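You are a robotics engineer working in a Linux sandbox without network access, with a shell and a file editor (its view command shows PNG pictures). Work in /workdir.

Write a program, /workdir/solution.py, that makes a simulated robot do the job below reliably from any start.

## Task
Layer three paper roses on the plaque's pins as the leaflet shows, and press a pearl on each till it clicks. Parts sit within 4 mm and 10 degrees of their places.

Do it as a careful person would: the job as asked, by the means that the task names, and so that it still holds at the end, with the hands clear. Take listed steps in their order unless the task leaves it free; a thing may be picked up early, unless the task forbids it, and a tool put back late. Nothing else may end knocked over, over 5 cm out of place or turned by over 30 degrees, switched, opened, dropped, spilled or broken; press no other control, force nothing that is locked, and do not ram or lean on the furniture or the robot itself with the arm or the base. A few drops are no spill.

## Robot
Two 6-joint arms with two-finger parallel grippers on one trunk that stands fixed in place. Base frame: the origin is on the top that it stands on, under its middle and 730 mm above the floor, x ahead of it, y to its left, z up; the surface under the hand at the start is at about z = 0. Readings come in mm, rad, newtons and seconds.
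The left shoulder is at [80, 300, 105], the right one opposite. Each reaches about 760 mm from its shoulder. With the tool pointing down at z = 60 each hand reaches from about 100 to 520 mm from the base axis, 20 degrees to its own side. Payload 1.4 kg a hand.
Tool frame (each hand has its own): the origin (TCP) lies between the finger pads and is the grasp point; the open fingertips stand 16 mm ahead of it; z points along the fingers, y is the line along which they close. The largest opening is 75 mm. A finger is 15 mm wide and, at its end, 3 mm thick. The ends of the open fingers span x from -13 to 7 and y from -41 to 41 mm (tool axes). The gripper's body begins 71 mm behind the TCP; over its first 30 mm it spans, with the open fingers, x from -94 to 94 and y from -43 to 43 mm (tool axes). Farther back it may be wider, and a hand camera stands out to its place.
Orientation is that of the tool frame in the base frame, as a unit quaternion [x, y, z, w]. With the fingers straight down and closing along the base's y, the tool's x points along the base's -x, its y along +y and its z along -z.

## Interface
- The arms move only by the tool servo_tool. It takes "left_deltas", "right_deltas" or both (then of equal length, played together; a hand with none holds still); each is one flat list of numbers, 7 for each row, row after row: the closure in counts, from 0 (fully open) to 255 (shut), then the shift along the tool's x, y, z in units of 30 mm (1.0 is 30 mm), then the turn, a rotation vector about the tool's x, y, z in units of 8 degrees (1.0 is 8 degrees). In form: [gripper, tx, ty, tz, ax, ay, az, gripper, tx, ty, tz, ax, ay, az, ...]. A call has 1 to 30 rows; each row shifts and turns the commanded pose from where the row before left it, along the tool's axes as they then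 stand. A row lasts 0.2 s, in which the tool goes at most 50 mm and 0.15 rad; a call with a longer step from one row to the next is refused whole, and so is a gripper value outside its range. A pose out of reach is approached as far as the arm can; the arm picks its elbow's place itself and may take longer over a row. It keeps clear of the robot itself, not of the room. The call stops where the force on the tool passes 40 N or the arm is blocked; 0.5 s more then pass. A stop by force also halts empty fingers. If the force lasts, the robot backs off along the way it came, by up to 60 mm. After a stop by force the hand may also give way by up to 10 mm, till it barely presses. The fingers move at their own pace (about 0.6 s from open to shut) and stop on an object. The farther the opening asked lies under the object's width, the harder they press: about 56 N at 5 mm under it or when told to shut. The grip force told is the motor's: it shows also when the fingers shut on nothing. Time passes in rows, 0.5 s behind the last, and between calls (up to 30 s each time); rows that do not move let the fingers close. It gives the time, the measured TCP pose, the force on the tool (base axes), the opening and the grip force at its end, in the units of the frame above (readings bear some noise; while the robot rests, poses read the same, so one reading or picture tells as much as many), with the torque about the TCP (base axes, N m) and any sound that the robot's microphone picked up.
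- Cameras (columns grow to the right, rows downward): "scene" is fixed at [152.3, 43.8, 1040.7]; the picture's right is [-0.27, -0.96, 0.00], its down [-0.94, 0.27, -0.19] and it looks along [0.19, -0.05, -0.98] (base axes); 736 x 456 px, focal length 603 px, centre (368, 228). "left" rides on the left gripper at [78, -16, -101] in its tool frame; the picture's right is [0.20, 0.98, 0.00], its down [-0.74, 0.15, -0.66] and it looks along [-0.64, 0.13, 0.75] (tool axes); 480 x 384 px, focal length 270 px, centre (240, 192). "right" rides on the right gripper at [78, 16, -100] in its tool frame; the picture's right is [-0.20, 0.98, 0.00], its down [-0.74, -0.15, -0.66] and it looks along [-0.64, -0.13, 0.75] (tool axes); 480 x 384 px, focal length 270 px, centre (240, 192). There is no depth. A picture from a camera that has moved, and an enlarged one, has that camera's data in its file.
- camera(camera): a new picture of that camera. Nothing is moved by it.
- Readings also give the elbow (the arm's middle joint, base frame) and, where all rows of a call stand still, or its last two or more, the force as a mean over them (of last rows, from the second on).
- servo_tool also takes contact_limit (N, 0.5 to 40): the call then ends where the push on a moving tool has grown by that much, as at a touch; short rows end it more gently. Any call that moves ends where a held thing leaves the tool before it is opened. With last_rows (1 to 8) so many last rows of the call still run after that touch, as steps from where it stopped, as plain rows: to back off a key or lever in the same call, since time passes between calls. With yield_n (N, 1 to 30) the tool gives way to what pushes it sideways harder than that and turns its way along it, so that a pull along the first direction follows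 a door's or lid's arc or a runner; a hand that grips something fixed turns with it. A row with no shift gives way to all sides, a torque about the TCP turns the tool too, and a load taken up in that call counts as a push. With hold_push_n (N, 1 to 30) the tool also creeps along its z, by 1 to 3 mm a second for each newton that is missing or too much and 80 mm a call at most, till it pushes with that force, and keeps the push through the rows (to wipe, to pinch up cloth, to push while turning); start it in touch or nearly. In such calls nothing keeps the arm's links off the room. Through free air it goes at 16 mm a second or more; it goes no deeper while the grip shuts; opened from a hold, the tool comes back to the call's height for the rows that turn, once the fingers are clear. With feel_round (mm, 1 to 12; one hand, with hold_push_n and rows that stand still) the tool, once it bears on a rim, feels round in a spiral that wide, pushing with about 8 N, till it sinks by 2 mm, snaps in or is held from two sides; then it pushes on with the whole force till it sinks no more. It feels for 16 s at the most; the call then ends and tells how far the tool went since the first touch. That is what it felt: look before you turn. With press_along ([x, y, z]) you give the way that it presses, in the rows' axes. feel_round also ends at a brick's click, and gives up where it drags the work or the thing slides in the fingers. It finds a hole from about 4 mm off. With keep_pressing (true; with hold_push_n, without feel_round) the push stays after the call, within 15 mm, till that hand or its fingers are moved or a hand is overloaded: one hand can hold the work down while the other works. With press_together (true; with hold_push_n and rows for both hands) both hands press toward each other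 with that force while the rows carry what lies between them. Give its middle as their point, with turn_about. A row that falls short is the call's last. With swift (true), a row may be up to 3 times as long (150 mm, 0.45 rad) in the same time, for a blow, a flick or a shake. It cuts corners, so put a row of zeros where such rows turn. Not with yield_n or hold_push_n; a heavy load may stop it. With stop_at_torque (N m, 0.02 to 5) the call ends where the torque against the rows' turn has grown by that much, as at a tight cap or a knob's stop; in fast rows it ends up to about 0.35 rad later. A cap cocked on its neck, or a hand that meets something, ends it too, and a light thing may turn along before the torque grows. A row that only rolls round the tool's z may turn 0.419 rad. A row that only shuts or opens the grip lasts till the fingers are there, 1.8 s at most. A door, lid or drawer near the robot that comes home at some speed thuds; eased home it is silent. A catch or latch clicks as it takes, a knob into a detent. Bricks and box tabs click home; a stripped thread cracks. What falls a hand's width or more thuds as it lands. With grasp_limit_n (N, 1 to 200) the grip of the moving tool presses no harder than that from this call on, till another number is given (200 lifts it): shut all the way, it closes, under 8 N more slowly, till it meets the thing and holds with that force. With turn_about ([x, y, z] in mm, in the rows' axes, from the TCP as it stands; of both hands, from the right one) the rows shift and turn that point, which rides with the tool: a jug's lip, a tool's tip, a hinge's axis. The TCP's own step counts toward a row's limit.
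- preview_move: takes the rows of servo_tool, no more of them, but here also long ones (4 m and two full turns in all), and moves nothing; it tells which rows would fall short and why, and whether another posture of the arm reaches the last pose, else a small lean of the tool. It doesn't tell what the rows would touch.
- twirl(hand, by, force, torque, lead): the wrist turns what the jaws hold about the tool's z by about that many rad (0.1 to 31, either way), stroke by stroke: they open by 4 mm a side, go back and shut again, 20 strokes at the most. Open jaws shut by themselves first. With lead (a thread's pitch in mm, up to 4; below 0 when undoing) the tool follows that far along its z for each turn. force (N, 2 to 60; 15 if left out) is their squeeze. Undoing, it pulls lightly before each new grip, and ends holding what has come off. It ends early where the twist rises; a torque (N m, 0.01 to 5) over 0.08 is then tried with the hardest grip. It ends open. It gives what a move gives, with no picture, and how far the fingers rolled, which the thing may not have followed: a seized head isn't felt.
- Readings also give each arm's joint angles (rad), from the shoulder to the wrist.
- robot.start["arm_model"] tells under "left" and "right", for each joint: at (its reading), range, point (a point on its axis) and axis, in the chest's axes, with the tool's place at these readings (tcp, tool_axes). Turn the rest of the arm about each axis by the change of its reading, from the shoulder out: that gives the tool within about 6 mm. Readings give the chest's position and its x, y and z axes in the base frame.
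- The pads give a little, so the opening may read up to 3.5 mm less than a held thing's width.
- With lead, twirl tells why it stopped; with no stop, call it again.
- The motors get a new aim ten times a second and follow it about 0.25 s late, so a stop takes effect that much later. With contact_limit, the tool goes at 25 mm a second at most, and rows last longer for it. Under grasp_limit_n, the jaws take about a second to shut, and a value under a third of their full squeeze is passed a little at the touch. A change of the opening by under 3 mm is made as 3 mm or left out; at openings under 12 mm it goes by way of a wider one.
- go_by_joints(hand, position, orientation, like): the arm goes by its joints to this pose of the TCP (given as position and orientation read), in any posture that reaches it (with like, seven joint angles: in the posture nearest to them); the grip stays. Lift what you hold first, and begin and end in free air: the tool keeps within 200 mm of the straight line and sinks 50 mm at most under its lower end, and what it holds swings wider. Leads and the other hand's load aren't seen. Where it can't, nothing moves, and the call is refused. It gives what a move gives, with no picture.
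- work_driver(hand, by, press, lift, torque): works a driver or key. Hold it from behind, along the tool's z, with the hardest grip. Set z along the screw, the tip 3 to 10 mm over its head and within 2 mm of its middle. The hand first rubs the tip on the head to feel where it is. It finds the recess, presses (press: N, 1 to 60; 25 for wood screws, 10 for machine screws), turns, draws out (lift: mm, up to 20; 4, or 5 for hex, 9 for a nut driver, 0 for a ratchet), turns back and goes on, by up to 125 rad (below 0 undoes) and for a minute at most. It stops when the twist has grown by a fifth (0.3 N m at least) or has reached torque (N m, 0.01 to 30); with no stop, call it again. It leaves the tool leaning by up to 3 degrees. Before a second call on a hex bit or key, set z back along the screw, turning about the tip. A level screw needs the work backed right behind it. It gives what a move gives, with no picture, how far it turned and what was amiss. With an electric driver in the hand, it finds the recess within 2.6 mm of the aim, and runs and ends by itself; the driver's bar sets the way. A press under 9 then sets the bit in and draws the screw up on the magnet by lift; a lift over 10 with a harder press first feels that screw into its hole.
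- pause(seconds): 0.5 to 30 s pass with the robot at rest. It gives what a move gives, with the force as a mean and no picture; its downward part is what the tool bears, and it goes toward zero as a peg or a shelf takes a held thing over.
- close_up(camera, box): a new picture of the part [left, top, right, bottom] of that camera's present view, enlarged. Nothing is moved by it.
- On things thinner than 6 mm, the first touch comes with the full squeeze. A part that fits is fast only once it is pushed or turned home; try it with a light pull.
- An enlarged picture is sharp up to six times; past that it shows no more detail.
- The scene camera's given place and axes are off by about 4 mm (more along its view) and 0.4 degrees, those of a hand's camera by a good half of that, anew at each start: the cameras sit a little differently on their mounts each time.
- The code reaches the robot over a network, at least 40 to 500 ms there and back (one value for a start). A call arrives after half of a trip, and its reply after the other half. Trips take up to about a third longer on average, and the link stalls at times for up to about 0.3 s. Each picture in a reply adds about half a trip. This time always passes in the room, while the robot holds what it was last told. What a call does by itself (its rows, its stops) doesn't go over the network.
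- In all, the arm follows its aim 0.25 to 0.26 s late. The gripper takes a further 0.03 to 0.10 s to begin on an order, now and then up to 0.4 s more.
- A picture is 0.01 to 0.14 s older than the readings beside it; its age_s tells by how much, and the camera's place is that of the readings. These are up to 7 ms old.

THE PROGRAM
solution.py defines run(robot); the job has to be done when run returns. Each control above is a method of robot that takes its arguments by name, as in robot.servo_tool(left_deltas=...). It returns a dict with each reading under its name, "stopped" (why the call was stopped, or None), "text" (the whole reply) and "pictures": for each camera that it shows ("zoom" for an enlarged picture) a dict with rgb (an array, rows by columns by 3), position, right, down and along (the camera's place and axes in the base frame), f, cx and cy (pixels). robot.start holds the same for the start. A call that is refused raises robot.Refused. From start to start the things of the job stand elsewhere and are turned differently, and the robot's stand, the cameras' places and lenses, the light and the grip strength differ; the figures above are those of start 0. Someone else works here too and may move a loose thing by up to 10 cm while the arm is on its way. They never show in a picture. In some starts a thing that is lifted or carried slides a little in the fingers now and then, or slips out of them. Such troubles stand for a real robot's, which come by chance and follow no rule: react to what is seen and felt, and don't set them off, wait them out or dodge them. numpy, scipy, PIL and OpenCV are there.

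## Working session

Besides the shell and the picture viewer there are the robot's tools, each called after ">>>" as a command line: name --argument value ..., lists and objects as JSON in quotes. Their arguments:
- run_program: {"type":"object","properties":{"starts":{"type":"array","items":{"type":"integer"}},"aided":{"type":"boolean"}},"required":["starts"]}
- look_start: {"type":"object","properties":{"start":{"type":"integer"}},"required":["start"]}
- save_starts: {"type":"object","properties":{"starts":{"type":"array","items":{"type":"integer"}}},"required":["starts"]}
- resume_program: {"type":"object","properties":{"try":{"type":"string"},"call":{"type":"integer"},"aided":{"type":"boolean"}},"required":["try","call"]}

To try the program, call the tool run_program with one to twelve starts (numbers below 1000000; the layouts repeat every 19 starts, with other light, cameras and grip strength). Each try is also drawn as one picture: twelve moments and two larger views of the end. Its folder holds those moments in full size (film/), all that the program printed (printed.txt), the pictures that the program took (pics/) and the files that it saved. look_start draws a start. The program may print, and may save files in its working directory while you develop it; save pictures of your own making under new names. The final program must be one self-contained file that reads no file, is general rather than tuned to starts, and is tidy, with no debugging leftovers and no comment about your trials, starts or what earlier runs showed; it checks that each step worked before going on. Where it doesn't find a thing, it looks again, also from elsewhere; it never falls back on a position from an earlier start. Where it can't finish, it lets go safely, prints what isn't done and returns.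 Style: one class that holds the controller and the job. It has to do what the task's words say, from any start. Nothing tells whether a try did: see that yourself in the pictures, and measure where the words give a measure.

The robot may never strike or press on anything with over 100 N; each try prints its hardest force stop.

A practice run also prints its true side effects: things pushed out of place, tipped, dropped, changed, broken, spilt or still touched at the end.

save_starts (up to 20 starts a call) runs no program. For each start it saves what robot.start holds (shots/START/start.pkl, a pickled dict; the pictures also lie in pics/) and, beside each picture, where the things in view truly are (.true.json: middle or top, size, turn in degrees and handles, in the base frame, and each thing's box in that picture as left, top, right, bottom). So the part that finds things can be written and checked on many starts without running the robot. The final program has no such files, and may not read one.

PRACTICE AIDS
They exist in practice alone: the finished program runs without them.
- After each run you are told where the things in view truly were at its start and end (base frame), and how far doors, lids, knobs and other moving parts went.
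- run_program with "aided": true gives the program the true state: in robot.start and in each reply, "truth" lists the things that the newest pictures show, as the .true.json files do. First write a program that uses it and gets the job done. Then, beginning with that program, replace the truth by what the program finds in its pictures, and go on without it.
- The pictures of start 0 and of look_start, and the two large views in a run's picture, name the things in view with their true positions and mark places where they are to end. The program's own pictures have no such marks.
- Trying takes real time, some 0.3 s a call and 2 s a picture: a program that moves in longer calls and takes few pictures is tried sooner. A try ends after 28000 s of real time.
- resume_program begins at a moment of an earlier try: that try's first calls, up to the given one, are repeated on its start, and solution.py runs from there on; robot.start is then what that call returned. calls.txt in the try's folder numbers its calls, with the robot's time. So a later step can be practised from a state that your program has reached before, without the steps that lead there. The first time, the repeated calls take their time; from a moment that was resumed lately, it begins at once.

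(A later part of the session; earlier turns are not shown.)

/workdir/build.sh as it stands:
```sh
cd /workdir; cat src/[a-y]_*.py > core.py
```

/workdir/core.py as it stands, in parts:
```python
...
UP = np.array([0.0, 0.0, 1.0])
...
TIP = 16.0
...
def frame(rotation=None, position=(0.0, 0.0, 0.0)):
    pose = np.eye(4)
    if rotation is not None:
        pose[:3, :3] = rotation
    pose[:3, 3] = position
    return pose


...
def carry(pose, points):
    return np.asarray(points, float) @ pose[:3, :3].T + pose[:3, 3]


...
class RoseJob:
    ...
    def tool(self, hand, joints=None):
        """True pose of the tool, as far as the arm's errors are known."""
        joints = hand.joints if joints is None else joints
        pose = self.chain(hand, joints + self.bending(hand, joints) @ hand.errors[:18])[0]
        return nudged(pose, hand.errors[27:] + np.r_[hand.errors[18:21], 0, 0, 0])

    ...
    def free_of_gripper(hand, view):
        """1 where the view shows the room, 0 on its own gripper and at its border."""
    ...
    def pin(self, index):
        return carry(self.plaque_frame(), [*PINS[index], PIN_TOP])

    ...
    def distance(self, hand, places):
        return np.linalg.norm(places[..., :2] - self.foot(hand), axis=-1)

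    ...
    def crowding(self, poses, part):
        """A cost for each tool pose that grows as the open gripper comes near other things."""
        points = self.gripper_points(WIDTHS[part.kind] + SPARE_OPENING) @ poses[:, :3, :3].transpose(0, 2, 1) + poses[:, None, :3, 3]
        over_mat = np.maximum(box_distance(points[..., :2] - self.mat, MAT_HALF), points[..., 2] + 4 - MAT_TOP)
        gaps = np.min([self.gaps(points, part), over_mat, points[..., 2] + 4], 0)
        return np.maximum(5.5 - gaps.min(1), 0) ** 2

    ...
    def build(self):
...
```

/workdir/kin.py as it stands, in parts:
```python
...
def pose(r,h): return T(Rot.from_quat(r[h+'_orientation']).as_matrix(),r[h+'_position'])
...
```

```bash
cd /workdir && cat src/d_parts.py src/e_plan.py
```

```text
    # ---------------------------------------------------------------- finding the parts

    def ground(self, places):
        """Height of the table, the mat or the plaque under these places."""
        on_plaque = (abs((places[..., :2] - self.plaque[:2]) @ self.plaque_frame()[:2, :2]) < PLAQUE_HALF).all(-1)
        return np.where(on_plaque, PLAQUE_TOP, MAT_TOP * (abs(places[..., :2] - self.mat) < MAT_HALF).all(-1))

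    def in_workspace(self, place):
        behind_leaflet = place[0] > self.mat[0] + LEAFLET_FOOT and abs(place[1] - self.mat[1]) < LEAFLET_HALF + 100
        return box_distance(place[:2] - self.mat, MAT_HALF) < 160 and not behind_leaflet

    @staticmethod
    def paint(view, points):
        """Mask of what the hull of these points covers in a view."""
        mask = np.zeros(view.rgb.shape[:2], np.uint8)
        if carry(inverse(view.pose), points)[:, 2].min() > 20:
            cv2.fillConvexPoly(mask, cv2.convexHull((project(view, points) * 16).astype(np.int32)), 1, shift=4)
        return mask > 0

    def colours(self, view):
        """Masks of the parts' colours, judged against the mat's; yellow must be stronger against the wooden table."""
        level = np.log((cv2.GaussianBlur(view.rgb.astype(np.float32), (0, 0), 0.8) + 4) / (view.mat_colour + 4))
        red, blue, light = level[..., 0] - level[..., 1], level[..., 2] - level[..., 1], level.mean(2)
        behind = on_level(view, np.dstack(np.indices(red.shape)[::-1]), MAT_TOP)[..., :2]
        over_mat = (abs(behind - self.mat) < MAT_HALF - 9).all(2)
        pink = (red > 0.18) & (blue > 0.17)
        pink &= ~ndimage.binary_propagation(opened((red > 0.4) & (red - blue > 0.5), 2), mask=red > 0.18)
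        return dict(green=(red < -0.33) & (blue < -0.22), teal=(red < -0.48) & (blue >= -0.22), pink=pink,
                    yellow=(blue < np.where(over_mat, -0.26, np.minimum(-0.47 + 0.25 * light, -0.38))) & (red > -0.25),
                    white=(blue - red + 0.25 * light > 0.17) & (abs(red + 0.12) < 0.16) & (light > -0.1))

    def read_colours(self, view, scale):
        """Give a view a map for each colour: 1 where it shows it, -1 where it doesn't, 0 where it can't tell."""
        free, masks = view.free > 0, self.colours(view)
        for index, height in enumerate(self.heights):
            foot = self.pin(index) * [1, 1, 0] + PLAQUE_TOP * UP
            free &= ~self.paint(view, np.vstack([foot + circle(4, 8), foot + circle(4, 8) + 33 * UP]))
            if height:
                free &= ~self.paint(view, np.vstack([foot + circle(31) + 7 * UP, foot + circle(15) + (8 + 7 * height) * UP]))
        band = carry(self.plaque_frame(), [(x, y, z) for x in (-66, -42) for y in (-118, 118) for z in (MAT_TOP, PLAQUE_TOP)])
        masks["teal"] &= ~self.paint(view, band)
        for colour in ("green",) + ROSES:
            filled = np.zeros(free.shape, np.uint8)
            patches = opened(masks[colour] & free, 0.7 * scale).astype(np.uint8)
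            for contour in cv2.findContours(patches, cv2.RETR_EXTERNAL, cv2.CHAIN_APPROX_SIMPLE)[0]:
                cv2.fillPoly(filled, [cv2.convexHull(contour) if colour == "green" else contour], 1)
            masks[colour] = filled > 0
        masks["white"] = opened(masks["white"], 1.5 * scale)
        view.maps = {colour: ((2 * mask - 1) * free).astype(np.float32) for colour, mask in masks.items()}
        view.maps["yellow"] *= masks["yellow"] | (view.rgb[..., 0] < 248) | (view.rgb[..., 1] < 225)
        view.maps["white"] *= ~opened(masks["white"], 10 * scale)
        light = np.log(view.rgb.astype(np.float32) + 8).max(2)
        dip = cv2.morphologyEx(cv2.GaussianBlur(light, (0, 0), 0.4 * scale), cv2.MORPH_BLACKHAT, np.ones((int(8 * scale),) * 2))
        view.slopes = slopes(view, 0.25 * scale)
        view.maps["hole"] = cv2.GaussianBlur(np.minimum(dip / 0.4, 1) * free, (0, 0), 1.2 * scale)

    def resting(self, kind, centres, axes):
        """Middles, skins and normals of parts with these axes, let down onto the ground at these places."""
        points, normals = (each @ standing(axes).transpose(0, 2, 1) for each in self.skins[kind])
        points = points + centres[:, None] * [1, 1, 0]
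        lift = (self.ground(points) - points[..., 2]).max(1)
        return np.c_[centres[:, :2], lift], points + lift[:, None, None] * UP, normals

    def agreement(self, part, view, centres, points, normals):
        """Areas of these skins: where a view bears them out, where it doesn't, and all that faces it."""
        facing = np.maximum(np.einsum("hpi,hi->hp", normals, unit(view.pose[:3, 3] - centres)), 0)
        pixels = project(view, points)
        seen = sample(view.maps[part.colour], pixels)
        if part.kind == "pearl":
            sleeve = self.skins["pearl"][0][:, 2] < SLEEVE - MIDDLE
            seen = np.where(sleeve, sample(view.maps["yellow"], pixels), seen)
        return (facing * np.maximum(seen, 0)).sum(1), (facing * np.maximum(-seen, 0)).sum(1), facing.sum(1)

    @staticmethod
    def pearl_edges(view, centres, axes):
        """The share of these pearls' outlines along which a view shows an edge."""
        across = circle(1, 36) @ standing(unit(centres.mean(0) - view.pose[:3, 3])).T
        along = axes @ across.T
        spokes = across - along[..., None] * axes[:, None]
        profile = np.array(PROFILES["pearl"]) - (0, MIDDLE)
        corner = profile[(np.dstack([np.linalg.norm(spokes, axis=2), along]) @ profile.T).argmax(2)]
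        pixels = project(view, centres[:, None] + unit(spokes + 1e-9) * corner[..., :1] + axes[:, None] * corner[..., 1:])
        sides = (np.roll(pixels, -1, 1) - pixels)[:, :, None] + 1e-9
        pixels = pixels[:, :, None] + sides * np.array([[1 / 6], [3 / 6], [5 / 6]])
        strength = edge_strength(view.slopes, pixels, unit(sides)[..., ::-1] * (1, -1)) * sample(view.free, pixels)
        length = np.linalg.norm(sides, axis=3)
        return ((strength / (strength + 0.012)) * length).sum((1, 2)) / (3 * length.sum((1, 2)))

    def fit_part(self, part):
        """Set the part where, and as, it fits its sightings best; upright unless a tilt fits clearly better."""
        def scores(centres, axes):
            centres, points, normals = self.resting(part.kind, centres, axes)
            total = -WIDTHS[part.kind] * 2.0 * (axes[:, 2] < -0.3) * (part.kind != "pearl")
            for view in part.sightings:
                borne, belied, _ = self.agreement(part, view, centres, points, normals)
                if part.kind == "pearl":
                    total = total + borne - 0.4 * belied + 150 * self.pearl_edges(view, centres, axes)
                else:
                    facing = (unit(view.pose[:3, 3] - centres) * axes).sum(1, keepdims=True)
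                    hole = sample(view.maps["hole"], project(view, centres + axes * (HUB * (facing > 0) - MIDDLE)))
                    total = total + borne - belied + 2 * WIDTHS[part.kind] * hole * (abs(facing[:, 0]) > 0.5)
            return centres, total

        def polish(centre, axis, wobble):
            for spread in (2.5, 1.6, 1.0, 0.6, 0.35, 0.2):
                steps = np.vstack([np.zeros(6), self.random.normal(size=(40, 6))]) * spread
                axes = unit(axis + wobble * steps[:, 3:])
                centres, score = scores(centre + steps[:, :3], axes)
                centre, axis = centres[score.argmax()], axes[score.argmax()]
            return score.max(), centre, axis

        eye = part.sightings[-1].pose[:3, 3]
        axes = np.vstack([UP, part.axis, unit(self.random.normal(size=(200, 3)))])
        centres = np.tile(part.centre, (len(axes), 1))
        for _ in range(2):
            heights = self.resting(part.kind, centres, axes)[0][:, 2:]
            centres = eye + (part.centre - eye) * (heights - eye[2]) / (part.centre[2] - eye[2])
        upright = polish(centres[0], UP, 0.0)
        centres += (upright[1] - centres[0]) * (part.kind != "pearl")
        order, starts = np.argsort(-scores(centres, axes)[1]), [1]
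        for each in order[:40]:
            if (axes[starts] @ axes[each]).max() < 0.85 and len(starts) < 6:
                starts.append(each)
        tilted = max((polish(centres[each], axes[each], 0.08) for each in starts), key=lambda fit: fit[0])
        fits = [upright, (tilted[0] - max(0.6 * WIDTHS[part.kind], 14) * len(part.sightings), *tilted[1:])]
        if part.kind == "pearl":
            fits.append(polish(tilted[1], unit(tilted[2] * [1, 1, 0] + 1e-6), np.array([0.08, 0.08, 0])))
        part.score, part.centre, part.axis = max(fits, key=lambda fit: fit[0])

    def judge(self, part, view):
        """The shares of a part that a view can judge and that it bears out, and the part's mask there."""
        lying = self.resting(part.kind, part.centre[None], part.axis[None])
        borne, belied, whole = (each[0] for each in self.agreement(part, view, *lying))
        return (borne + belied) / whole, borne / (borne + belied + 1e-6), self.paint(view, lying[1][0])

    def blobs(self, view, colour, taken):
        """Patches of a colour that no known part explains: their middles near the ground, their lengths and masks."""
        _, labels, stats, middles = cv2.connectedComponentsWithStats(((view.maps[colour] > 0) & ~taken).astype(np.uint8))
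        for label in np.flatnonzero(stats[1:, 4] >= 12) + 1:
            centre = on_level(view, middles[label], MAT_TOP + MIDDLE)
            centre = on_level(view, middles[label], self.ground(centre) + MIDDLE)
            sight = centre - view.pose[:3, 3]
            if -sight[2] > 0.5 * np.linalg.norm(sight) and self.in_workspace(centre):
                spots = unit(rays(view, np.argwhere(labels == label)[:, ::-1])) * np.linalg.norm(sight)
                breadth, length = 4 * np.sqrt(np.linalg.eigvalsh(np.cov(spots.T))[1:])
                yield centre, breadth, length, labels == label

    def stands_out(self, view, patch):
        """Whether a white patch is neither glare nor a corner of the plaque."""
        corners = [(*(PLAQUE_HALF * (x, y)), z) for x in (-1, 1) for y in (-1, 1) for z in (MAT_TOP, PLAQUE_TOP)]
        on_plaque = self.paint(view, carry(self.plaque_frame(), corners))[patch].mean() > 0.5
        return not on_plaque and np.median(view.rgb[patch]) > 1.55 * np.median(view.rgb[widened(patch, 6) & ~widened(patch, 3)])

    def forget(self, part):
        self.parts = [each for each in self.parts if each is not part]
        self.last_seen[part.kind, part.colour] = part.centre

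    def observe(self, hand, view, but=None):
        """Bring the list of loose parts up to date with the view that the hand has."""
        self.read_colours(view, 1.3)
        taken = np.zeros(view.free.shape, bool)
        for part in self.parts:
            judged, borne, mask = self.judge(part, view)
            in_plain_view = judged > 0.7 and unit(view.pose[:3, 3] - part.centre)[2] > 0.65
            if part is not but and in_plain_view and borne < (0.12 if part.kind == "pearl" else 0.3):
                self.forget(part)
            else:
                taken |= widened(mask, 4 + 0.12 * np.sqrt(mask.sum()))
        for colour, possible in KINDS_OF_COLOUR.items():
            for centre, breadth, length, patch in self.blobs(view, colour, taken):
                kinds = [kind for kind in possible if 0.55 < length / WIDTHS[kind] < 1.5 and breadth > 0.25 * WIDTHS[kind]]
                whole = (view.free[widened(patch, 2)] > 0).mean() > 0.97
                if kinds and whole and not taken[widened(patch, 1)].any() and (colour != "white" or self.stands_out(view, patch)):
                    part = self.name_blob(self.enlarge(hand, view, centre, 0.6 * length + 18), kinds, colour, centre)
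                    if part:
                        self.parts.append(part)
                        taken |= widened(self.judge(part, view)[2], 3)

    def name_blob(self, close, kinds, colour, centre):
        """The part that an enlarged patch of colour is, if any."""
        self.read_colours(close, close.scale)
        found = []
        for kind in kinds:
            part = Record(kind=kind, colour="white" if kind == "pearl" else colour, centre=centre, axis=UP, sightings=[close])
            self.fit_part(part)
            if self.is_borne_out(part, close):
                found.append(part)
        return max(found, key=lambda part: part.score, default=None)

    def is_borne_out(self, part, close):
        """Whether an enlarged view shows this part, with little of its colour round it."""
        judged, borne, mask = self.judge(part, close)
        rim = widened(mask, 3.5 * close.scale) & ~widened(mask, 1.5 * close.scale)
        spill = (close.maps["yellow" if part.kind == "pearl" else part.colour][rim] > 0).sum() / max(rim.sum(), 1)
        if part.kind == "pearl":
            edges = self.pearl_edges(close, part.centre[None], part.axis[None])[0]
            fits = borne > 0.45 and edges > 0.45
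        else:
            edges, fits = 0, borne > 0.77
        part.quality = judged, borne, spill, edges
        return fits and judged > 0.4 and spill < 0.25 and self.in_workspace(part.centre)

    # ---------------------------------------------------------------- planning

    @staticmethod
    def foot(hand):
        return hand.points[0, :2] + hand.errors[18:20]

    def bearing(self, hand, places):
        outward = places[..., :2] - self.foot(hand)
        return np.arctan2(outward[..., 1], outward[..., 0])

    def distance(self, hand, places):
        return np.linalg.norm(places[..., :2] - self.foot(hand), axis=-1)

    def nearest_hand(self, place):
        return min(self.hands.values(), key=lambda hand: self.distance(hand, place))

    @staticmethod
    def gripper_points(opening):
        """Points round the fingers, the gripper's body and the camera, in the tool frame."""
        finger = [(x, opening / 2 + y, z) for z, back, thick in ((16, -4, 3), (4, -16, 5), (-8, -27, 7), (-30, -47, 15))
                  for x in (7, (7 + back) / 2, back) for y in (0, thick)]
        body = [(x, y, -66) for x in np.linspace(-97, 97, 7) for y in (0, 23, 46)]
        rear = [(x, y, -104) for x in (-97, 108) for y in (0, 23, 46)]
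        half = np.array(finger + body + rear)
        return np.vstack([half, half * [1, -1, 1]])

    def gaps(self, points, but):
        """How far points are from the things on the mat and round it, but for one part."""
        flat, height = points[..., :2], points[..., 2]
        on_plaque = (flat - self.plaque[:2]) @ self.plaque_frame()[:2, :2]
        blocks = [(box_distance(on_plaque, PLAQUE_HALF), PLAQUE_TOP - 4)]
        for index, count in enumerate(self.heights):
            apart = np.linalg.norm(on_plaque - PINS[index], axis=-1)
            blocks += [(apart - 7, PIN_TOP + 10 * (count == len(STEPS)))] + [(apart - 29, PLAQUE_TOP + 9 + 5.5 * count)] * (count > 0)
        for part in self.parts:
            if part is not but:
                radius = WIDTHS[part.kind] / 2 + 3 * (part.kind == "pearl")
                blocks.append((np.linalg.norm(flat - part.centre[:2], axis=-1) - radius,
                               part.centre[2] + 8 + 0.7 * radius * np.hypot(*part.axis[:2])))
        leaflet = np.maximum(self.mat[0] + LEAFLET_FOOT + LEAFLET_SLOPE * height - flat[..., 0],
                             abs(flat[..., 1] - self.mat[1]) - LEAFLET_HALF)
        return np.min([leaflet] + [np.maximum(outside, height - top) for outside, top in blocks], 0)

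    def crowding(self, poses, part):
        """A cost for each tool pose that grows as the open gripper comes near other things."""
        points = self.gripper_points(WIDTHS[part.kind] + SPARE_OPENING) @ poses[:, :3, :3].transpose(0, 2, 1) + poses[:, None, :3, 3]
        over_mat = np.maximum(box_distance(points[..., :2] - self.mat, MAT_HALF), points[..., 2] + 4 - MAT_TOP)
        gaps = np.min([self.gaps(points, part), over_mat, points[..., 2] + 4], 0)
        return np.maximum(5.5 - gaps.min(1), 0) ** 2

    def grasp(self, part, heading, lean, depth=1.0):
        """Tool pose that holds a part at its widest, with the fingertips as deep as its support allows."""
        rotation, widest = attitude(heading, lean), part.centre + 4 * part.axis
        reserve = 7.0 if part.kind != "pearl" else 3.5 if part.axis[2] > 0.8 else 5.5
        pose = pose_with(rotation, widest, (0.5 + 5 * np.sin(lean), 0, TIP - reserve * depth))
        support = (part.centre + self.skins[part.kind][0] @ standing(part.axis).T)[:, 2].min()
        lowest = carry(pose, [(7, 0, TIP), (-4, 0, TIP)])[:, 2].min()
        return pose @ frame(None, (0, 0, -max(support + 1.5 - lowest, 0) / np.cos(lean)))

    def over_pin(self, hand, index, lean, base, gap):
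        """Tool pose that holds a part's base, a point of the tool, this far over a pin's tip."""
        return pose_with(attitude(self.bearing(hand, self.pin(index)), lean), self.pin(index) + gap * UP, base)

    def plan(self, part, index, variety):
        """The best grasp of a part, to take it to a pin or else to set it down upright and within better reach."""
        ways = [(heading, lean, depth) for heading in np.radians(np.arange(0, 360, 10)) for lean in LEANS for depth in (1.0, 0.55)]
        poses = np.array([self.grasp(part, *way) for way in ways])
        ready = part.axis[2] == 1 and self.is_on_level(part)
        options = []
        for (heading, lean, depth), pose, cost in zip(ways, poses, self.crowding(poses, part)):
            tilt = np.arctan2(part.axis[:2] @ (np.cos(heading), np.sin(heading)), part.axis[2])
            skew = np.arcsin(abs(pose[:3, 1] @ part.axis))
            cost += 3 * (depth < 1) + 2 * abs(lean) + variety * self.random.random() ** 0.3
            for hand in self.hands.values():
                twist = abs((heading - self.bearing(hand, part.centre) + np.pi) % (2 * np.pi) - np.pi)
                effort = cost + 0.7 * twist ** 2 + self.distance(hand, part.centre) / 400
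                if ready and 0 <= lean <= np.radians(HOLE_IN_VIEW[part.kind]):
                    options.append((effort + 3 * lean, hand, pose, lean, None))
                for end in LEANS[np.argsort(abs(LEANS - lean - tilt))[:3]]:
                    left = np.hypot(lean + tilt - end, skew)
                    if part.kind != "pearl" or left < np.radians(29):
                        options.append((effort + 9 + 2 * abs(end) + (left / 0.17) ** 2 + (skew / 0.14) ** 2, hand, pose, lean, end))
                if part.kind == "pearl" and part.axis[2] < 0.8:
                    options.append((effort + 27 + (min(skew, np.pi / 2 - skew) / 0.25) ** 2, hand, pose, lean, lean))
        best, least, strains = None, np.inf, {}
        for cost, hand, pose, lean, end in sorted(options, key=lambda option: option[0]):
            if cost >= least:
                break
            plan = Record(part=part, hand=hand, pose=pose, lean=lean, end=end, index=index)
            picking, putting = (hand.side, pose.tobytes()), (hand.side, end, lean)
            if picking not in strains:
                strains[picking] = 0.2 * self.strain(hand, pose)
            if putting not in strains and strains[picking] < np.inf:
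                if end is None:
                    strains[putting] = self.strain(hand, self.over_pin(hand, index, lean, (0, 0, TIP + 6), 4))
                else:
                    strains[putting] = np.inf if self.plan_put(plan, end) is None else 0.0
            cost += strains[picking] + strains.get(putting, 0)
            if cost < least:
                best, least = plan, cost
        if best is None:
            raise RuntimeError("no hand can take it where it lies")
        return best

    def strain(self, hand, pose):
        """A cost of a tool pose that grows as the elbow straightens, which makes the arm unsteady."""
        joints = self.reach(hand, pose, 0.065)
        return np.inf if joints is None else (max(1.05 - joints[2], 0) / 0.13) ** 2

    def is_on_level(self, part):
        heights = self.ground(part.centre + circle(4, 8))
        return np.ptp(heights) == 0 and abs(part.centre[2] - MIDDLE - heights[0]) < 0.3

    def plan_put(self, plan, lean):
        """Tool pose that sets the grasped part down at a free spot of the mat, handy for its pin."""
        hand, part = plan.hand, plan.part
        held = inverse(plan.pose) @ frame(standing(part.axis), part.centre)
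        level = attitude(0, lean) @ held[:3, :3]
        height = MAT_TOP - (self.skins[part.kind][0] @ level[2]).min()
        spots = np.mgrid[-125:126:25, -340:341:25].reshape(2, -1).T + self.mat
        spots = np.c_[spots, np.full(len(spots), height)]
        room = np.minimum(self.gaps(spots * [1, 1, 0] + MAT_TOP * UP, part) - WIDTHS[part.kind] / 2, 45)
        usable = (room > 10) & (self.distance(hand, spots) > 170) & (self.distance(hand, spots) < 480)
        spots, room = spots[usable], room[usable]
        server = self.nearest_hand(self.pin(plan.index))
        cost = ((45 - room) / 12) ** 2 + np.maximum(self.distance(server, spots) - 370, 0) / 15 + abs(self.distance(hand, spots) - 290) / 100
        cost += np.linalg.norm(spots - self.pin(plan.index), axis=1) / 150
        twists = np.radians([0, 40, -40, 80, -80])
        poses = np.array([pose_with(attitude(self.bearing(hand, spot) + twist, lean), spot, held[:3, 3])
                          for twist in twists for spot in spots]).reshape(-1, 4, 4)
        if not len(poses):
            return None
        lowest = (poses[:, 2] @ np.array([(7, 0, TIP, 1), (-4, 0, TIP, 1)]).T).min(1)
        poses[:, 2, 3] += np.maximum(MAT_TOP + 1.5 - lowest, 0)
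        cost = np.tile(cost, len(twists)) + np.repeat(twists ** 2, len(spots)) + self.crowding(poses, part)
        if part.kind == "pearl" and level[2, 2] < 0.8:
            dome_outward = ((poses[:, :2, :3] @ held[:3, 2]) * unit(poses[:, :2, 3] - self.foot(server))).sum(1)
            cost += 8 * np.maximum(dome_outward + 0.2, 0)
        for each in np.argsort(cost):
            if cost[each] < 40 and self.reach(hand, poses[each], 0.07) is not None:
                return poses[each]
        return None
```

```bash
cd /workdir && cat src/f_round.py src/g_hold.py src/h_job.py src/y_tmp.py; cat dev.py rp.py lm.py
```

```text
    # ---------------------------------------------------------------- looking round

    def round_foot(self, hand, radius, outward, height, lean):
        """Tool pose at a distance from the arm's foot, so many degrees to its own side."""
        heading = np.radians(outward) * (1 if hand.side == "left" else -1)
        place = self.foot(hand) + radius * np.array([np.cos(heading), np.sin(heading)])
        return pose_with(attitude(heading, np.radians(lean)), np.r_[place, height])

    @staticmethod
    def raised(pose, height):
        """A tool pose, lifted so that the fingertips are at least at this height."""
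        return nudged(pose, np.r_[0, 0, max(height - carry(pose, (0, 0, TIP))[2], 0), 0, 0, 0])

    def park(self, hand):
        if not hand.parked:
            self.go(hand, [self.raised(self.tool(hand), 120), self.round_foot(hand, 170, 20, 170, 15)])
            hand.parked = True

    def travel(self, hand, pose):
        """Take the tool up, over and down to a pose, with the other hand out of the way."""
        for other in self.hands.values():
            if other is not hand:
                self.park(other)
        hand.parked = False
        here = self.tool(hand)
        way = difference(pose, here)
        if np.hypot(*way[:2]) < 10 and np.linalg.norm(way[3:]) < 0.2:
            return self.go(hand, [pose])
        over = [self.raised(each, CLEAR_HEIGHT) for each in (here, pose) if carry(each, (0, 0, TIP))[2] < CLEAR_HEIGHT - 5]
        return self.go(hand, over + [pose])

    def calibrate(self, hand):
        """Learn an arm's errors over the mat, and tie the arm to the mat's middle. Gives the views."""
        views = [self.view_of(self.robot.start["pictures"][hand.side])]
        self.fit_mount(hand, views)
        self.locate(hand, views[0])
        for place in FIRST_LOOKS:
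            self.go(hand, [self.round_foot(hand, *place)])
            views.append(self.look(hand))
        self.park(hand)
        lines = np.round(np.vstack([view.on_grid for view in views]) / GRID).astype(int)
        if len(lines) < 200:
            raise RuntimeError("the mat is not in view")
        ahead = np.convolve(np.bincount(lines[:, 0].clip(0)), np.ones(int(2 * MAT_HALF[0] / GRID))).argmax()
        rows, counts = np.unique(lines[:, 1], return_counts=True)
        side = 1 if hand.side == "left" else -1
        last_lines = np.array([ahead, side * (side * rows[counts >= 8]).max()]) * GRID
        middle = last_lines - (MAT_HALF - GRID / 2) * (1, side)
        self.mat = middle if self.mat is None else self.mat
        hand.errors[18:20] += self.mat - middle
        hand.knows_mat = True
        for view in views:
            view.pose[:2, 3] += self.mat - middle
        return views

    def look_at(self, place, height=110.0):
        """Look at a place of the table from above, with the nearer hand; from higher up beyond the mat's ends."""
        hand = self.nearest_hand(place)
        radius = np.clip(self.distance(hand, place) - 30, 140, 430)
        outward = np.degrees(self.bearing(hand, place)) * (1 if hand.side == "left" else -1)
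        height += 25 * (abs(place[1] - self.mat[1]) > MAT_HALF[1] - 80)
        self.travel(hand, self.round_foot(hand, radius, np.clip(outward, -75, 75), height, -8 * (radius < 220)))
        if hand.opening < FULL_OPENING - 5:
            self.set_grip(hand, FULL_OPENING)
        return hand, self.look(hand)

    def search(self, is_found, near, rounds=3):
        """Look the table over, from near a place outward and then again from elsewhere, till something is found."""
        for offset, height in (((0, 0), 110), ((-60, 80), 140), ((10, -50), 105))[:rounds]:
            last = np.asarray(near[:2])
            places = [last, *(np.mgrid[-170:151:160, -400:401:160].reshape(2, -1).T + self.mat + offset)]
            while places and not is_found():
                hand = self.nearest_hand(last)
                cost = [np.linalg.norm(each - last) + np.linalg.norm(each - near[:2]) + 150 * (self.nearest_hand(each) is not hand)
                        for each in places]
                last = places.pop(int(np.argmin(cost)))
                self.observe(*self.look_at(last, height))
        return is_found()

    # ---------------------------------------------------------------- taking and setting down

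    def settle(self, hand, point, goal, sideways, upward, tries=4):
        """Bring a point of the tool to a goal, going by the arm's readings; True if it was there already."""
        for count in range(tries):
            place = carry(self.tool(hand), point)
            miss = goal - place
            if np.hypot(*miss[:2]) < sideways and abs(miss[2]) < upward:
                return count == 0
            self.shift(hand, place, miss * [1, 1, abs(miss[2]) > 0.7 * upward])
        return False

    def inspect(self, hand, part):
        """Look closely at a part; False if it is gone or doesn't lie as was thought."""
        view = self.look(hand)
        self.observe(hand, view, part)
        centre, axis = part.centre, part.axis
        close = self.enlarge(hand, view, centre, WIDTHS[part.kind] / 2 + 16)
        self.read_colours(close, close.scale)
        for earlier in (part.sightings[-2:], []):
            part.sightings = earlier + [close]
            self.fit_part(part)
            if all(self.judge(part, each)[1] > (0.5 if part.kind == "pearl" else 0.85) for each in part.sightings):
                break
        if not self.is_borne_out(part, close):
            self.forget(part)
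            self.observe(hand, view)
            return False
        sure = part.axis[2] == 1 or part.kind == "pearl" or len(part.sightings) > 1
        return sure and np.linalg.norm(part.centre - centre) < 6 and part.axis @ axis > 0.975

    def pick(self, plan):
        """Close the fingers on a part; False if that didn't work."""
        hand, part = plan.hand, plan.part
        width, before = WIDTHS[part.kind], part.centre
        self.travel(hand, nudged(plan.pose, np.r_[0, 0, 32, 0, 0, 0]))
        self.set_grip(hand, width + SPARE_OPENING)
        if not self.inspect(hand, part):
            return False
        plan.pose = nudged(plan.pose, np.r_[part.centre - before, 0, 0, 0])
        self.go(hand, [nudged(plan.pose, np.r_[0, 0, 1.5, 0, 0, 0])], 10)
        self.settle(hand, (0, 0, TIP), carry(plan.pose, (0, 0, TIP)), 1.3, 1.2)
        self.set_grip(hand, 0, 8, grasp_limit_n=SQUEEZE[part.kind])
        if not -4 < hand.opening - width < (5 if part.kind == "pearl" else 2):
            self.let_go(hand, width + SPARE_OPENING)
            return False
        plan.pose, plan.width, hand.load = self.tool(hand), hand.opening, plan
        self.forget(part)
        return True

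    def let_go(self, hand, opening):
        """Open the fingers and lift them clear."""
        hand.load = None
        self.set_grip(hand, opening, 2)
        self.go(hand, [nudged(self.tool(hand), np.r_[0, 0, 32, 0, 0, 0])], 15)

    def put_down(self, plan):
        """Set the held part down on a free spot, and see how it lies there."""
        hand, part = plan.hand, plan.part
        held = inverse(plan.pose) @ frame(standing(part.axis), part.centre)
        pose = self.plan_put(plan, plan.lean if plan.end is None else plan.end)
        if pose is None:
            raise RuntimeError("there is no room to set it down")
        self.travel(hand, nudged(pose, np.r_[0, 0, 20, 0, 0, 0]))
        self.look(hand)
        self.go(hand, [nudged(pose, np.r_[0, 0, 1.5, 0, 0, 0])], 10)
        self.settle(hand, (0, 0, TIP), carry(pose, (0, 0, TIP)), 4.0, 1.0)
        self.last_seen[part.kind, part.colour] = (self.tool(hand) @ held)[:3, 3]
        self.let_go(hand, WIDTHS[part.kind] + SPARE_OPENING)
        self.set_grip(hand, FULL_OPENING)
        self.observe(hand, self.look(hand))

    # ---------------------------------------------------------------- building the roses

    def measure_hold(self, plan):
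        """Find the base of a part in the tool's frame, while it is held but still stands on the ground."""
        hand, part = plan.hand, plan.part
        view = self.look(hand)
        tool, base = self.tool(hand), part.centre - MIDDLE * UP
        base = carry(tool, carry(inverse(tool), base) * (1, 0, 1))
        close = self.enlarge(hand, view, base + HUB * UP, 15)
        pixel, clarity = self.find_mark(close, part.kind, base, UP, 3.5)
        plan.base, plan.axis = carry(inverse(tool), on_level(close, pixel, part.centre[2] - MIDDLE)), UP @ tool[:3, :3]
        plan.clarity = clarity
        if clarity < 1.3 or abs(plan.base[1]) > 2:
            raise RuntimeError("it doesn't sit straight in the fingers")

    def check_hold(self, plan, view):
        """Make sure that the part hasn't slid in the fingers."""
        tool = self.tool(plan.hand)
        base = carry(tool, plan.base)
        close = self.enlarge(plan.hand, view, base + HUB * UP, 15)
        pixel, clarity = self.find_mark(close, plan.part.kind, base, tool[:3, :3] @ plan.axis, 3.5)
        plan.slid = (pixel - project(close, base)) / close.scale, clarity
        if np.linalg.norm(pixel - project(close, base)) > 0.7 * close.scale:
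            raise RuntimeError("it has slid in the fingers")

    def look_at_plaque(self, hand):
        view = self.look(hand)
        if not self.track_plaque(view):
            raise RuntimeError("the plaque isn't where it was")
        return view

    def line_up(self, hand, point, index, offset):
        """Bring a point of the tool to an offset from a pin's tip, by eye."""
        for _ in range(8):
            self.look_at_plaque(hand)
            if self.settle(hand, point, self.pin(index) + offset, 0.5, 1.7, 1):
                break

    def thread(self, plan):
        """Slide the held part onto its pin."""
        hand, index, is_pearl = plan.hand, plan.index, plan.part.kind == "pearl"
        deep_enough = 4.0 if is_pearl else 5.5

        def depth():
            return PIN_TOP - carry(self.tool(hand), plan.base)[2]

        for offset in ((0, 0), (0.8, 0), (-0.4, 0.7), (-0.4, -0.7)):
            self.travel(hand, self.over_pin(hand, index, plan.lean, plan.base, 7))
            view = self.look_at_plaque(hand)
            self.check_hold(plan, view)
            self.settle(hand, plan.base, self.pin(index) + (*offset, 3.5), 1.0, 1.7, 2)
            self.line_up(hand, plan.base, index, (*offset, 3))
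            for _ in range(7):
                if depth() < deep_enough + 1:
                    base = carry(self.tool(hand), plan.base)
                    self.shift(hand, base, np.r_[(self.pin(index) - base)[:2] + offset, -3.5])
            if is_pearl and depth() < deep_enough + 1:
                self.bear_down(hand, 22, lambda: depth() > deep_enough + 1)
            self.check_hold(plan, self.look_at_plaque(hand))
            if depth() > deep_enough:
                return
        raise RuntimeError("it doesn't go on its pin")

    def is_seated(self, hand, view, index):
        """Whether a view shows the pin leaving a hub as high as the next layer's should be."""
        foot = self.pin(index) * (1, 1, 0) + PLAQUE_TOP * UP
        close = self.enlarge(hand, view, foot + (self.heights[index] * PITCH + HUB) * UP, 15)
        return True

    def press(self, hand, index):
        """Press the pearl on a pin with the shut fingertips till it clicks."""
        tips, clicks = np.array([1.5, 0, TIP]), self.clicks
        top = PEARL - 6.5

        def is_through():
            miss = carry(self.tool(hand), tips) - self.pin(index)
            return self.clicks > clicks or miss[2] < top - 6.5 or np.hypot(*miss[:2]) > 4.5

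        self.set_grip(hand, 0, 4)
        for most in (38, 46, 54):
            self.travel(hand, self.over_pin(hand, index, 0, tips, top + 7))
            self.line_up(hand, tips, index, (0, 0, top + 3))
            self.settle(hand, tips, self.pin(index) + (top - 0.5) * UP, 1.5, 1.0, 2)
            self.bear_down(hand, most, is_through)
            if self.clicks > clicks:
                return
        raise RuntimeError("the pearl doesn't click")

    # ---------------------------------------------------------------- the job

    def locate_plaque(self, views=()):
        """Find the plaque where it was or in these views, and else look the mat over for it."""
        views = list(views)
        for offset in ((0, 0), (0, 160), (0, -160), (-110, 80), (-110, -80), (90, 80), (90, -80)):
            for guess in (self.plaque, self.find_plaque(views)):
                if guess is not None:
                    self.plaque = guess
                    views.append(self.look_at(guess[:2])[1])
                    if self.track_plaque(views[-1]):
                        return
            views.append(self.look_at(self.mat + offset, 150)[1])
        raise RuntimeError("the plaque is not in view")

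    def recover(self):
        """Get the hands empty and clear of everything after a step that failed."""
        for hand in self.hands.values():
            plan = hand.load
            if plan:
                self.last_seen[plan.part.kind, plan.part.colour] = self.tool(hand)[:3, 3]
                self.note(self.robot.pause(seconds=0.8))
                hand.load = plan if hand.opening > plan.width - 5 else None
            if hand.adrift:
                hand.aim = hand.joints
                self.go(hand, [self.raised(self.tool(hand), CLEAR_HEIGHT + 10)], 15)
                self.anchor(hand)
            if hand.load:
                self.put_down(plan)

    def try_to_add(self, kind, index, variety):
        """One try at putting a part on a pin; False where the part only was set upright or looked at anew."""
        colour = dict(leaf="green", pearl="white").get(kind, ROSES[index])

        def candidates():
            return [part for part in self.parts if (part.kind, part.colour) == (kind, colour)]

        if not self.search(candidates, self.last_seen.get((kind, colour), self.pin(index))):
            raise LookupError("it is nowhere to be seen")
        server = self.nearest_hand(self.pin(index))
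        part = min(candidates(), key=lambda part: self.distance(server, part.centre) - 150 * (part.axis[2] == 1))
        plan = self.plan(part, index, variety)
        if not self.pick(plan):
            return False
        if plan.end is not None:
            self.put_down(plan)
            return False
        hand, clicks = plan.hand, self.clicks
        self.measure_hold(plan)
        self.thread(plan)
        self.let_go(hand, WIDTHS[kind] + 8)
        if kind != "pearl":
            return self.is_seated(hand, self.look_at_plaque(hand), index)
        if self.clicks == clicks:
            self.press(hand, index)
        return True

    def add(self, kind, index):
        """Put a part on a pin, trying again in other ways where a try fails."""
        trouble = "it can't be taken"
        for attempt in range(16):
            try:
                self.recover()
                if self.try_to_add(kind, index, max(attempt - 3, 0) * 3.0):
                    self.heights[index] += 1
                    return
            except (RuntimeError, self.robot.Refused) as error:
                trouble = error
                self.trouble(error)
        raise LookupError(trouble)

    def build(self):
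        self.locate_plaque([view for hand in self.hands.values() for view in self.calibrate(hand)])
        self.search(lambda: len(self.parts) >= len(STEPS) * len(ROSES), self.mat + (0, MAT_HALF[1]), 1)
        for kind in STEPS:
            for index in range(len(ROSES)):
                self.add(kind, index)
        for hand in self.hands.values():
            self.park(hand)

    def __init__(self, robot):
        self.robot = robot
        self.hands = {side: self.new_hand(side) for side in SIDES} if robot else {}
        self.plaque = self.mat = None
        self.parts, self.last_seen = [], {}
        self.heights, self.clicks = [0] * len(ROSES), 0
        self.skins = {kind: skin(kind) for kind in STEPS}
        self.random = np.random.default_rng(0)
import sys,pickle,time; sys.path.insert(0,'/workdir')
from core import *
np.set_printoptions(precision=2,suppress=True,linewidth=220)
class Spy:
    def __init__(s,robot): s.r=robot; s.start=robot.start; s.Refused=robot.Refused; s.log=[('start',{},robot.start)]; s.out=open('out.txt','w',buffering=1); s.clock=0; s.tag=None; s.budget=400
    def __getattr__(s,n):
        def f(**k):
            if len(s.log)>s.budget: raise KeyboardInterrupt('budget')
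            r=getattr(s.r,n)(**k); s.log.append((n,dict(k,tag=s.tag),r)); s.clock=r.get('clock',s.clock)
            extra=[l for l in r['text'].split('\n') if not l.startswith(('clock','left','right','chest'))]
            if n not in('camera','close_up') and (r['stopped'] or extra): s.p('   !!',n,r['stopped'],extra)
            return r
        return f
    def p(s,*a): print(f'[{len(s.log)-1:3d} {s.clock:5.0f}]',*[round(float(x),2) if isinstance(x,(float,np.floating)) else x for x in a],file=s.out)
    def save(s): pickle.dump(s.log,open('log.pkl','wb'))
rad=np.radians
def bearing(H,p): return np.arctan2(p[1]-H.points[0,1],p[0]-H.points[0,0])
def held(R,tip,off=(0,0,TIP)): return frame(R,np.asarray(tip,float)-R@off)
def desc(p): return f"{p.kind} {p.colour} {p.centre.round(1)} tilt {np.degrees(np.arccos(p.axis[2])):.0f} az {np.degrees(np.arctan2(p.axis[1],p.axis[0])):.0f} n{len(p.sightings)} q{np.round(getattr(p,'quality',0),2)}"
def pdesc(J,pl):
    R=pl.pose[:3,:3]; return f"{pl.hand.side} head {np.degrees(np.arctan2(-R[0,1],R[1,1])):.0f} (bear {np.degrees(J.bearing(pl.hand,pl.part.centre)):.0f} r {J.distance(pl.hand,pl.part.centre):.0f}) lean {np.degrees(pl.lean):.0f} end {None if pl.end is None else round(np.degrees(pl.end))} crowd {J.crowding(pl.pose[None],pl.part)[0]:.1f}"

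class Dev(RoseJob):
    def stash(s,v,**k):
        s.robot.log[-1][1]['view']={**{a:b for a,b in vars(v).items() if a not in('free','maps','on_grid')},'grid':len(getattr(v,'on_grid',())),'mat':s.mat,'plaque':s.plaque,'heights':list(s.heights),**k}; v.call=len(s.robot.log)-1
    def look(s,h):
        v=super().look(h); s.stash(v,tool=s.tool(h),mount=h.mount,opening=h.opening); return v
    def enlarge(s,h,v,p,r):
        z=super().enlarge(h,v,p,r); s.stash(z,point=p,tool=s.tool(h),mount=h.mount,opening=h.opening); return z
    def name_blob(s,close,kinds,colour,centre):
        r=super().name_blob(close,kinds,colour,centre)
        if r is None: s.robot.p('   unnamed',kinds,colour,centre.round())
        return r
def getview(log,i):
    v=Record(**log[i][1]['view']); h=Record(side=v.side,mount=v.mount,opening=v.opening); v.free=RoseJob.free_of_gripper(h,v)
    J=RoseJob(None); J.mat,J.plaque,J.heights=v.mat,v.plaque,v.heights; return J,v
from dev import *
from lm import *
class Replay:
    class Refused(Exception): pass
    def __init__(s,log): s.log=log; s.i=0; s.start=log[0][2]; s.tag=None
    def __getattr__(s,n):
        def f(**k):
            s.i+=1
            assert s.log[s.i][0]==n,(s.i,n,s.log[s.i][0])
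            return s.log[s.i][2]
        return f
import sys,pickle,numpy as np,cv2,glob
def tile(ims,cols,w,out='tmp/a.png'):
    ims=[cv2.resize(i,(w,int(w*.8)),interpolation=cv2.INTER_AREA if i.shape[1]>w else cv2.INTER_CUBIC) for i in ims]
    while len(ims)%cols: ims.append(0*ims[0])
    cv2.imwrite(out,np.vstack([np.hstack(ims[k:k+cols]) for k in range(0,len(ims),cols)])[...,::-1])
def load(run): return pickle.load(open(glob.glob(f'/workdir/runs/{run}*/log.pkl')[0],'rb'))
def lab(im,t): im=np.ascontiguousarray((255*(im/255)**.8).astype('u1')); cv2.putText(im,str(t),(4,18),0,.6,(255,255,0),2); return im
if __name__=='__main__':
    log=load(sys.argv[1])
    tile([lab(list(log[int(i)][2]['pictures'].values())[0]['rgb'],i) for i in sys.argv[4:]],int(sys.argv[2]),int(sys.argv[3]))
```

```bash
cd /workdir && cat > dev.py <<'EOF'
import sys,pickle,time,traceback; sys.path.insert(0,'/workdir')
from core import *
np.set_printoptions(precision=2,suppress=True,linewidth=220)
def pack(r):
    r=dict(r); r['pictures']={k:dict(v,rgb=None,jpg=cv2.imencode('.jpg',np.asarray(v['rgb'])[...,::-1],[cv2.IMWRITE_JPEG_QUALITY,97,cv2.IMWRITE_JPEG_SAMPLING_FACTOR,cv2.IMWRITE_JPEG_SAMPLING_FACTOR_444])[1].tobytes()) for k,v in (r.get('pictures') or {}).items()}; return r
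def unjpg(b): return np.ascontiguousarray(cv2.imdecode(np.frombuffer(b,np.uint8),1)[...,::-1])
class Spy:
    def __init__(s,robot): s.r=robot; s.start=robot.start; s.Refused=robot.Refused; s.log=[('start',{},robot.start)]; s.out=open('out.txt','w',buffering=1); s.clock=0; s.tag=None; s.budget=400; s.f=open('log.stream','wb'); s.done=0
    def __getattr__(s,n):
        def f(**k):
            if len(s.log)>s.budget: raise KeyboardInterrupt('budget')
            s.save()
            try: r=getattr(s.r,n)(**k)
            except s.Refused as e: s.p('   !! refused',n,e); raise
            s.log.append((n,dict(k,tag=s.tag),pack(r))); s.clock=r.get('clock',s.clock)
            extra=[l for l in r['text'].split('\n') if not l.startswith(('clock','left','right','chest'))]
            if n not in('camera','close_up') and (r['stopped'] or extra): s.p('   !!',n,r['stopped'],extra)
            return r
        return f
    def p(s,*a): print(f'[{len(s.log)-1:3d} {s.clock:5.0f}]',*[round(float(x),2) if isinstance(x,(float,np.floating)) else x for x in a],file=s.out)
    def save(s):
        while s.done<len(s.log): pickle.dump(s.log[s.done],s.f); s.log[s.done]=None; s.done+=1
        s.f.flush()
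rad=np.radians
def bearing(H,p): return np.arctan2(p[1]-H.points[0,1],p[0]-H.points[0,0])
def held(R,tip,off=(0,0,TIP)): return frame(R,np.asarray(tip,float)-R@off)
def desc(p): return f"{p.kind} {p.colour} {p.centre.round(1)} tilt {np.degrees(np.arccos(p.axis[2])):.0f} az {np.degrees(np.arctan2(p.axis[1],p.axis[0])):.0f} n{len(p.sightings)} q{np.round(getattr(p,'quality',0),2)}"
def pdesc(J,pl):
    R=pl.pose[:3,:3]; return f"{pl.hand.side} head {np.degrees(np.arctan2(-R[0,1],R[1,1])):.0f} (bear {np.degrees(J.bearing(pl.hand,pl.part.centre)):.0f} r {J.distance(pl.hand,pl.part.centre):.0f}) lean {np.degrees(pl.lean):.0f} end {None if pl.end is None else round(np.degrees(pl.end))} crowd {J.crowding(pl.pose[None],pl.part)[0]:.1f}"

class Dev(RoseJob):
    def stash(s,v,**k):
        s.robot.log[-1][1]['view']={**{a:b for a,b in vars(v).items() if a not in('free','maps','on_grid','rgb','slopes')},'grid':len(getattr(v,'on_grid',())),'mat':s.mat,'plaque':s.plaque,'heights':list(s.heights),**k}; v.call=len(s.robot.log)-1
    def look(s,h):
        v=super().look(h); s.stash(v,tool=s.tool(h),mount=h.mount,opening=h.opening); return v
    def enlarge(s,h,v,p,r):
        z=super().enlarge(h,v,p,r); s.stash(z,point=p,tool=s.tool(h),mount=h.mount,opening=h.opening,why=sys._getframe(1).f_code.co_name,load=h.load and h.load.part.kind); return z
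    def name_blob(s,close,kinds,colour,centre):
        r=super().name_blob(close,kinds,colour,centre)
        s.robot.p('   unnamed',kinds,colour,centre.round()) if r is None else s.robot.p('   found',desc(r))
        return r
    def trouble(s,e): s.robot.p('TROUBLE',repr(e),[f.name for f in traceback.extract_tb(e.__traceback__)][2:])
    def add(s,kind,index):
        s.robot.p('=====',kind,index); s.robot.tag=(kind,index); return super().add(kind,index)
    def plan(s,*a):
        t=time.process_time(); pl=super().plan(*a); s.robot.p('plan',desc(pl.part),'|',pdesc(s,pl),f'{time.process_time()-t:.1f}s'); return pl
    def inspect(s,h,p):
        r=super().inspect(h,p); s.robot.p('  inspect',r,desc(p)); return r
    def pick(s,pl):
        r=super().pick(pl); s.robot.p('  pick',r,'opening',pl.hand.opening); return r
    def put_down(s,pl):
        s.robot.p('  put_down'); super().put_down(pl); s.robot.p('  put at',s.last_seen[pl.part.kind,pl.part.colour])
    def measure_hold(s,pl):
        try: super().measure_hold(pl)
        finally: s.robot.p('  hold',getattr(pl,'base',None),'tilt',np.degrees(getattr(pl,'axis',UP)[:2]),'clarity',getattr(pl,'clarity',None))
    def check_hold(s,pl,v):
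        try: super().check_hold(pl,v)
        finally: s.robot.p('  check',getattr(pl,'slid',None),'base-pin',carry(s.tool(pl.hand),pl.base)-s.pin(pl.index),'axis',np.degrees((s.tool(pl.hand)[:3,:3]@pl.axis)[:2]),'open',pl.hand.opening)
    def line_up(s,h,point,index,offset):
        n=len(s.robot.log); super().line_up(h,point,index,offset); s.robot.p('  lined',len(s.robot.log)-n,'calls',carry(s.tool(h),point)-s.pin(index),'plaque',s.plaque*[1,1,57.3])
    def bear_down(s,h,most,thru):
        a=s.tool(h)[:3,3]; super().bear_down(h,most,thru); s.robot.p('  bore',most,s.tool(h)[:3,3]-a,'clicks',s.clicks)
    def track_plaque(s,v):
        a=s.plaque; r=super().track_plaque(v)
        if not r or np.linalg.norm((s.plaque-a)*[1,1,100])>1: s.robot.p('   plaque',r,(s.plaque-a)*[1,1,57.3],v.plaque_fit)
        return r
    def is_seated(s,*a):
        r=super().is_seated(*a); s.robot.p('  seated',r,getattr(s,'seat_info','')); return r
def getview(log,i):
    v=Record(**log[i][1]['view']); v.rgb=list(log[i][2]['pictures'].values())[0]['rgb']; h=Record(side=v.side,mount=v.mount,opening=v.opening); v.free=RoseJob.free_of_gripper(h,v)
    J=RoseJob(None); J.mat,J.plaque,J.heights=v.mat,v.plaque,v.heights; return J,v
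EOF
cat > lm.py <<'EOF'
import sys,pickle,numpy as np,cv2,glob,os
def tile(ims,cols,w,out='tmp/a.png'):
    ims=[cv2.resize(i,(w,int(w*.8)),interpolation=cv2.INTER_AREA if i.shape[1]>w else cv2.INTER_CUBIC) for i in ims]
    while len(ims)%cols: ims.append(0*ims[0])
    cv2.imwrite(out,np.vstack([np.hstack(ims[k:k+cols]) for k in range(0,len(ims),cols)])[...,::-1])
class Pic(dict):
    def __getitem__(s,k):
        if k=='rgb' and 'jpg' in s: return np.ascontiguousarray(cv2.imdecode(np.frombuffer(s['jpg'],np.uint8),1)[...,::-1])
        return dict.__getitem__(s,k)
def load(run):
    d=glob.glob(f'/workdir/runs/{run}*')[0]
    if os.path.exists(d+'/log.pkl'): return pickle.load(open(d+'/log.pkl','rb'))
    log=[]; f=open(d+'/log.stream','rb')
    while 1:
        try: e=pickle.load(f)
        except Exception: break
        e[2]['pictures']={k:Pic(v) for k,v in e[2]['pictures'].items()}; log.append(e)
    return log
def lab(im,t): im=np.ascontiguousarray((255*(im/255)**.8).astype('u1')); cv2.putText(im,str(t),(4,18),0,.6,(255,255,0),2); return im
def pic(log,i): return list(log[int(i)][2]['pictures'].values())[0]['rgb']
if __name__=='__main__':
    log=load(sys.argv[1])
    tile([lab(pic(log,i),i) for i in sys.argv[4:]],int(sys.argv[2]),int(sys.argv[3]))
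EOF
cp solution.py s016.py
cat > solution.py <<'EOF'
import sys; sys.path.insert(0,'/workdir')
from dev import *
def run(robot):
    S=Spy(robot); S.budget=1000
    J=Dev(S)
    try: J.build()
    except BaseException as e: S.p('END',traceback.format_exc())
    S.p('done',J.heights,'cpu',time.process_time()); S.save()
EOF
sh build.sh; python -c "
import solution,numpy as np
from dev import *
print(len(pack({'pictures':{'a':{'rgb':np.zeros((10,10,3),'u1')}}})['pictures']['a']['jpg']))"; df -h /workdir | tail -1; du -sh runs; free -m
```

```text
636
/dev/vda        252G  4.1G   78G   5% /
1.5G	runs
               total        used        free      shared  buff/cache   available
Mem:            3987         373        3554          13         285        3614
Swap:              0           0           0
```

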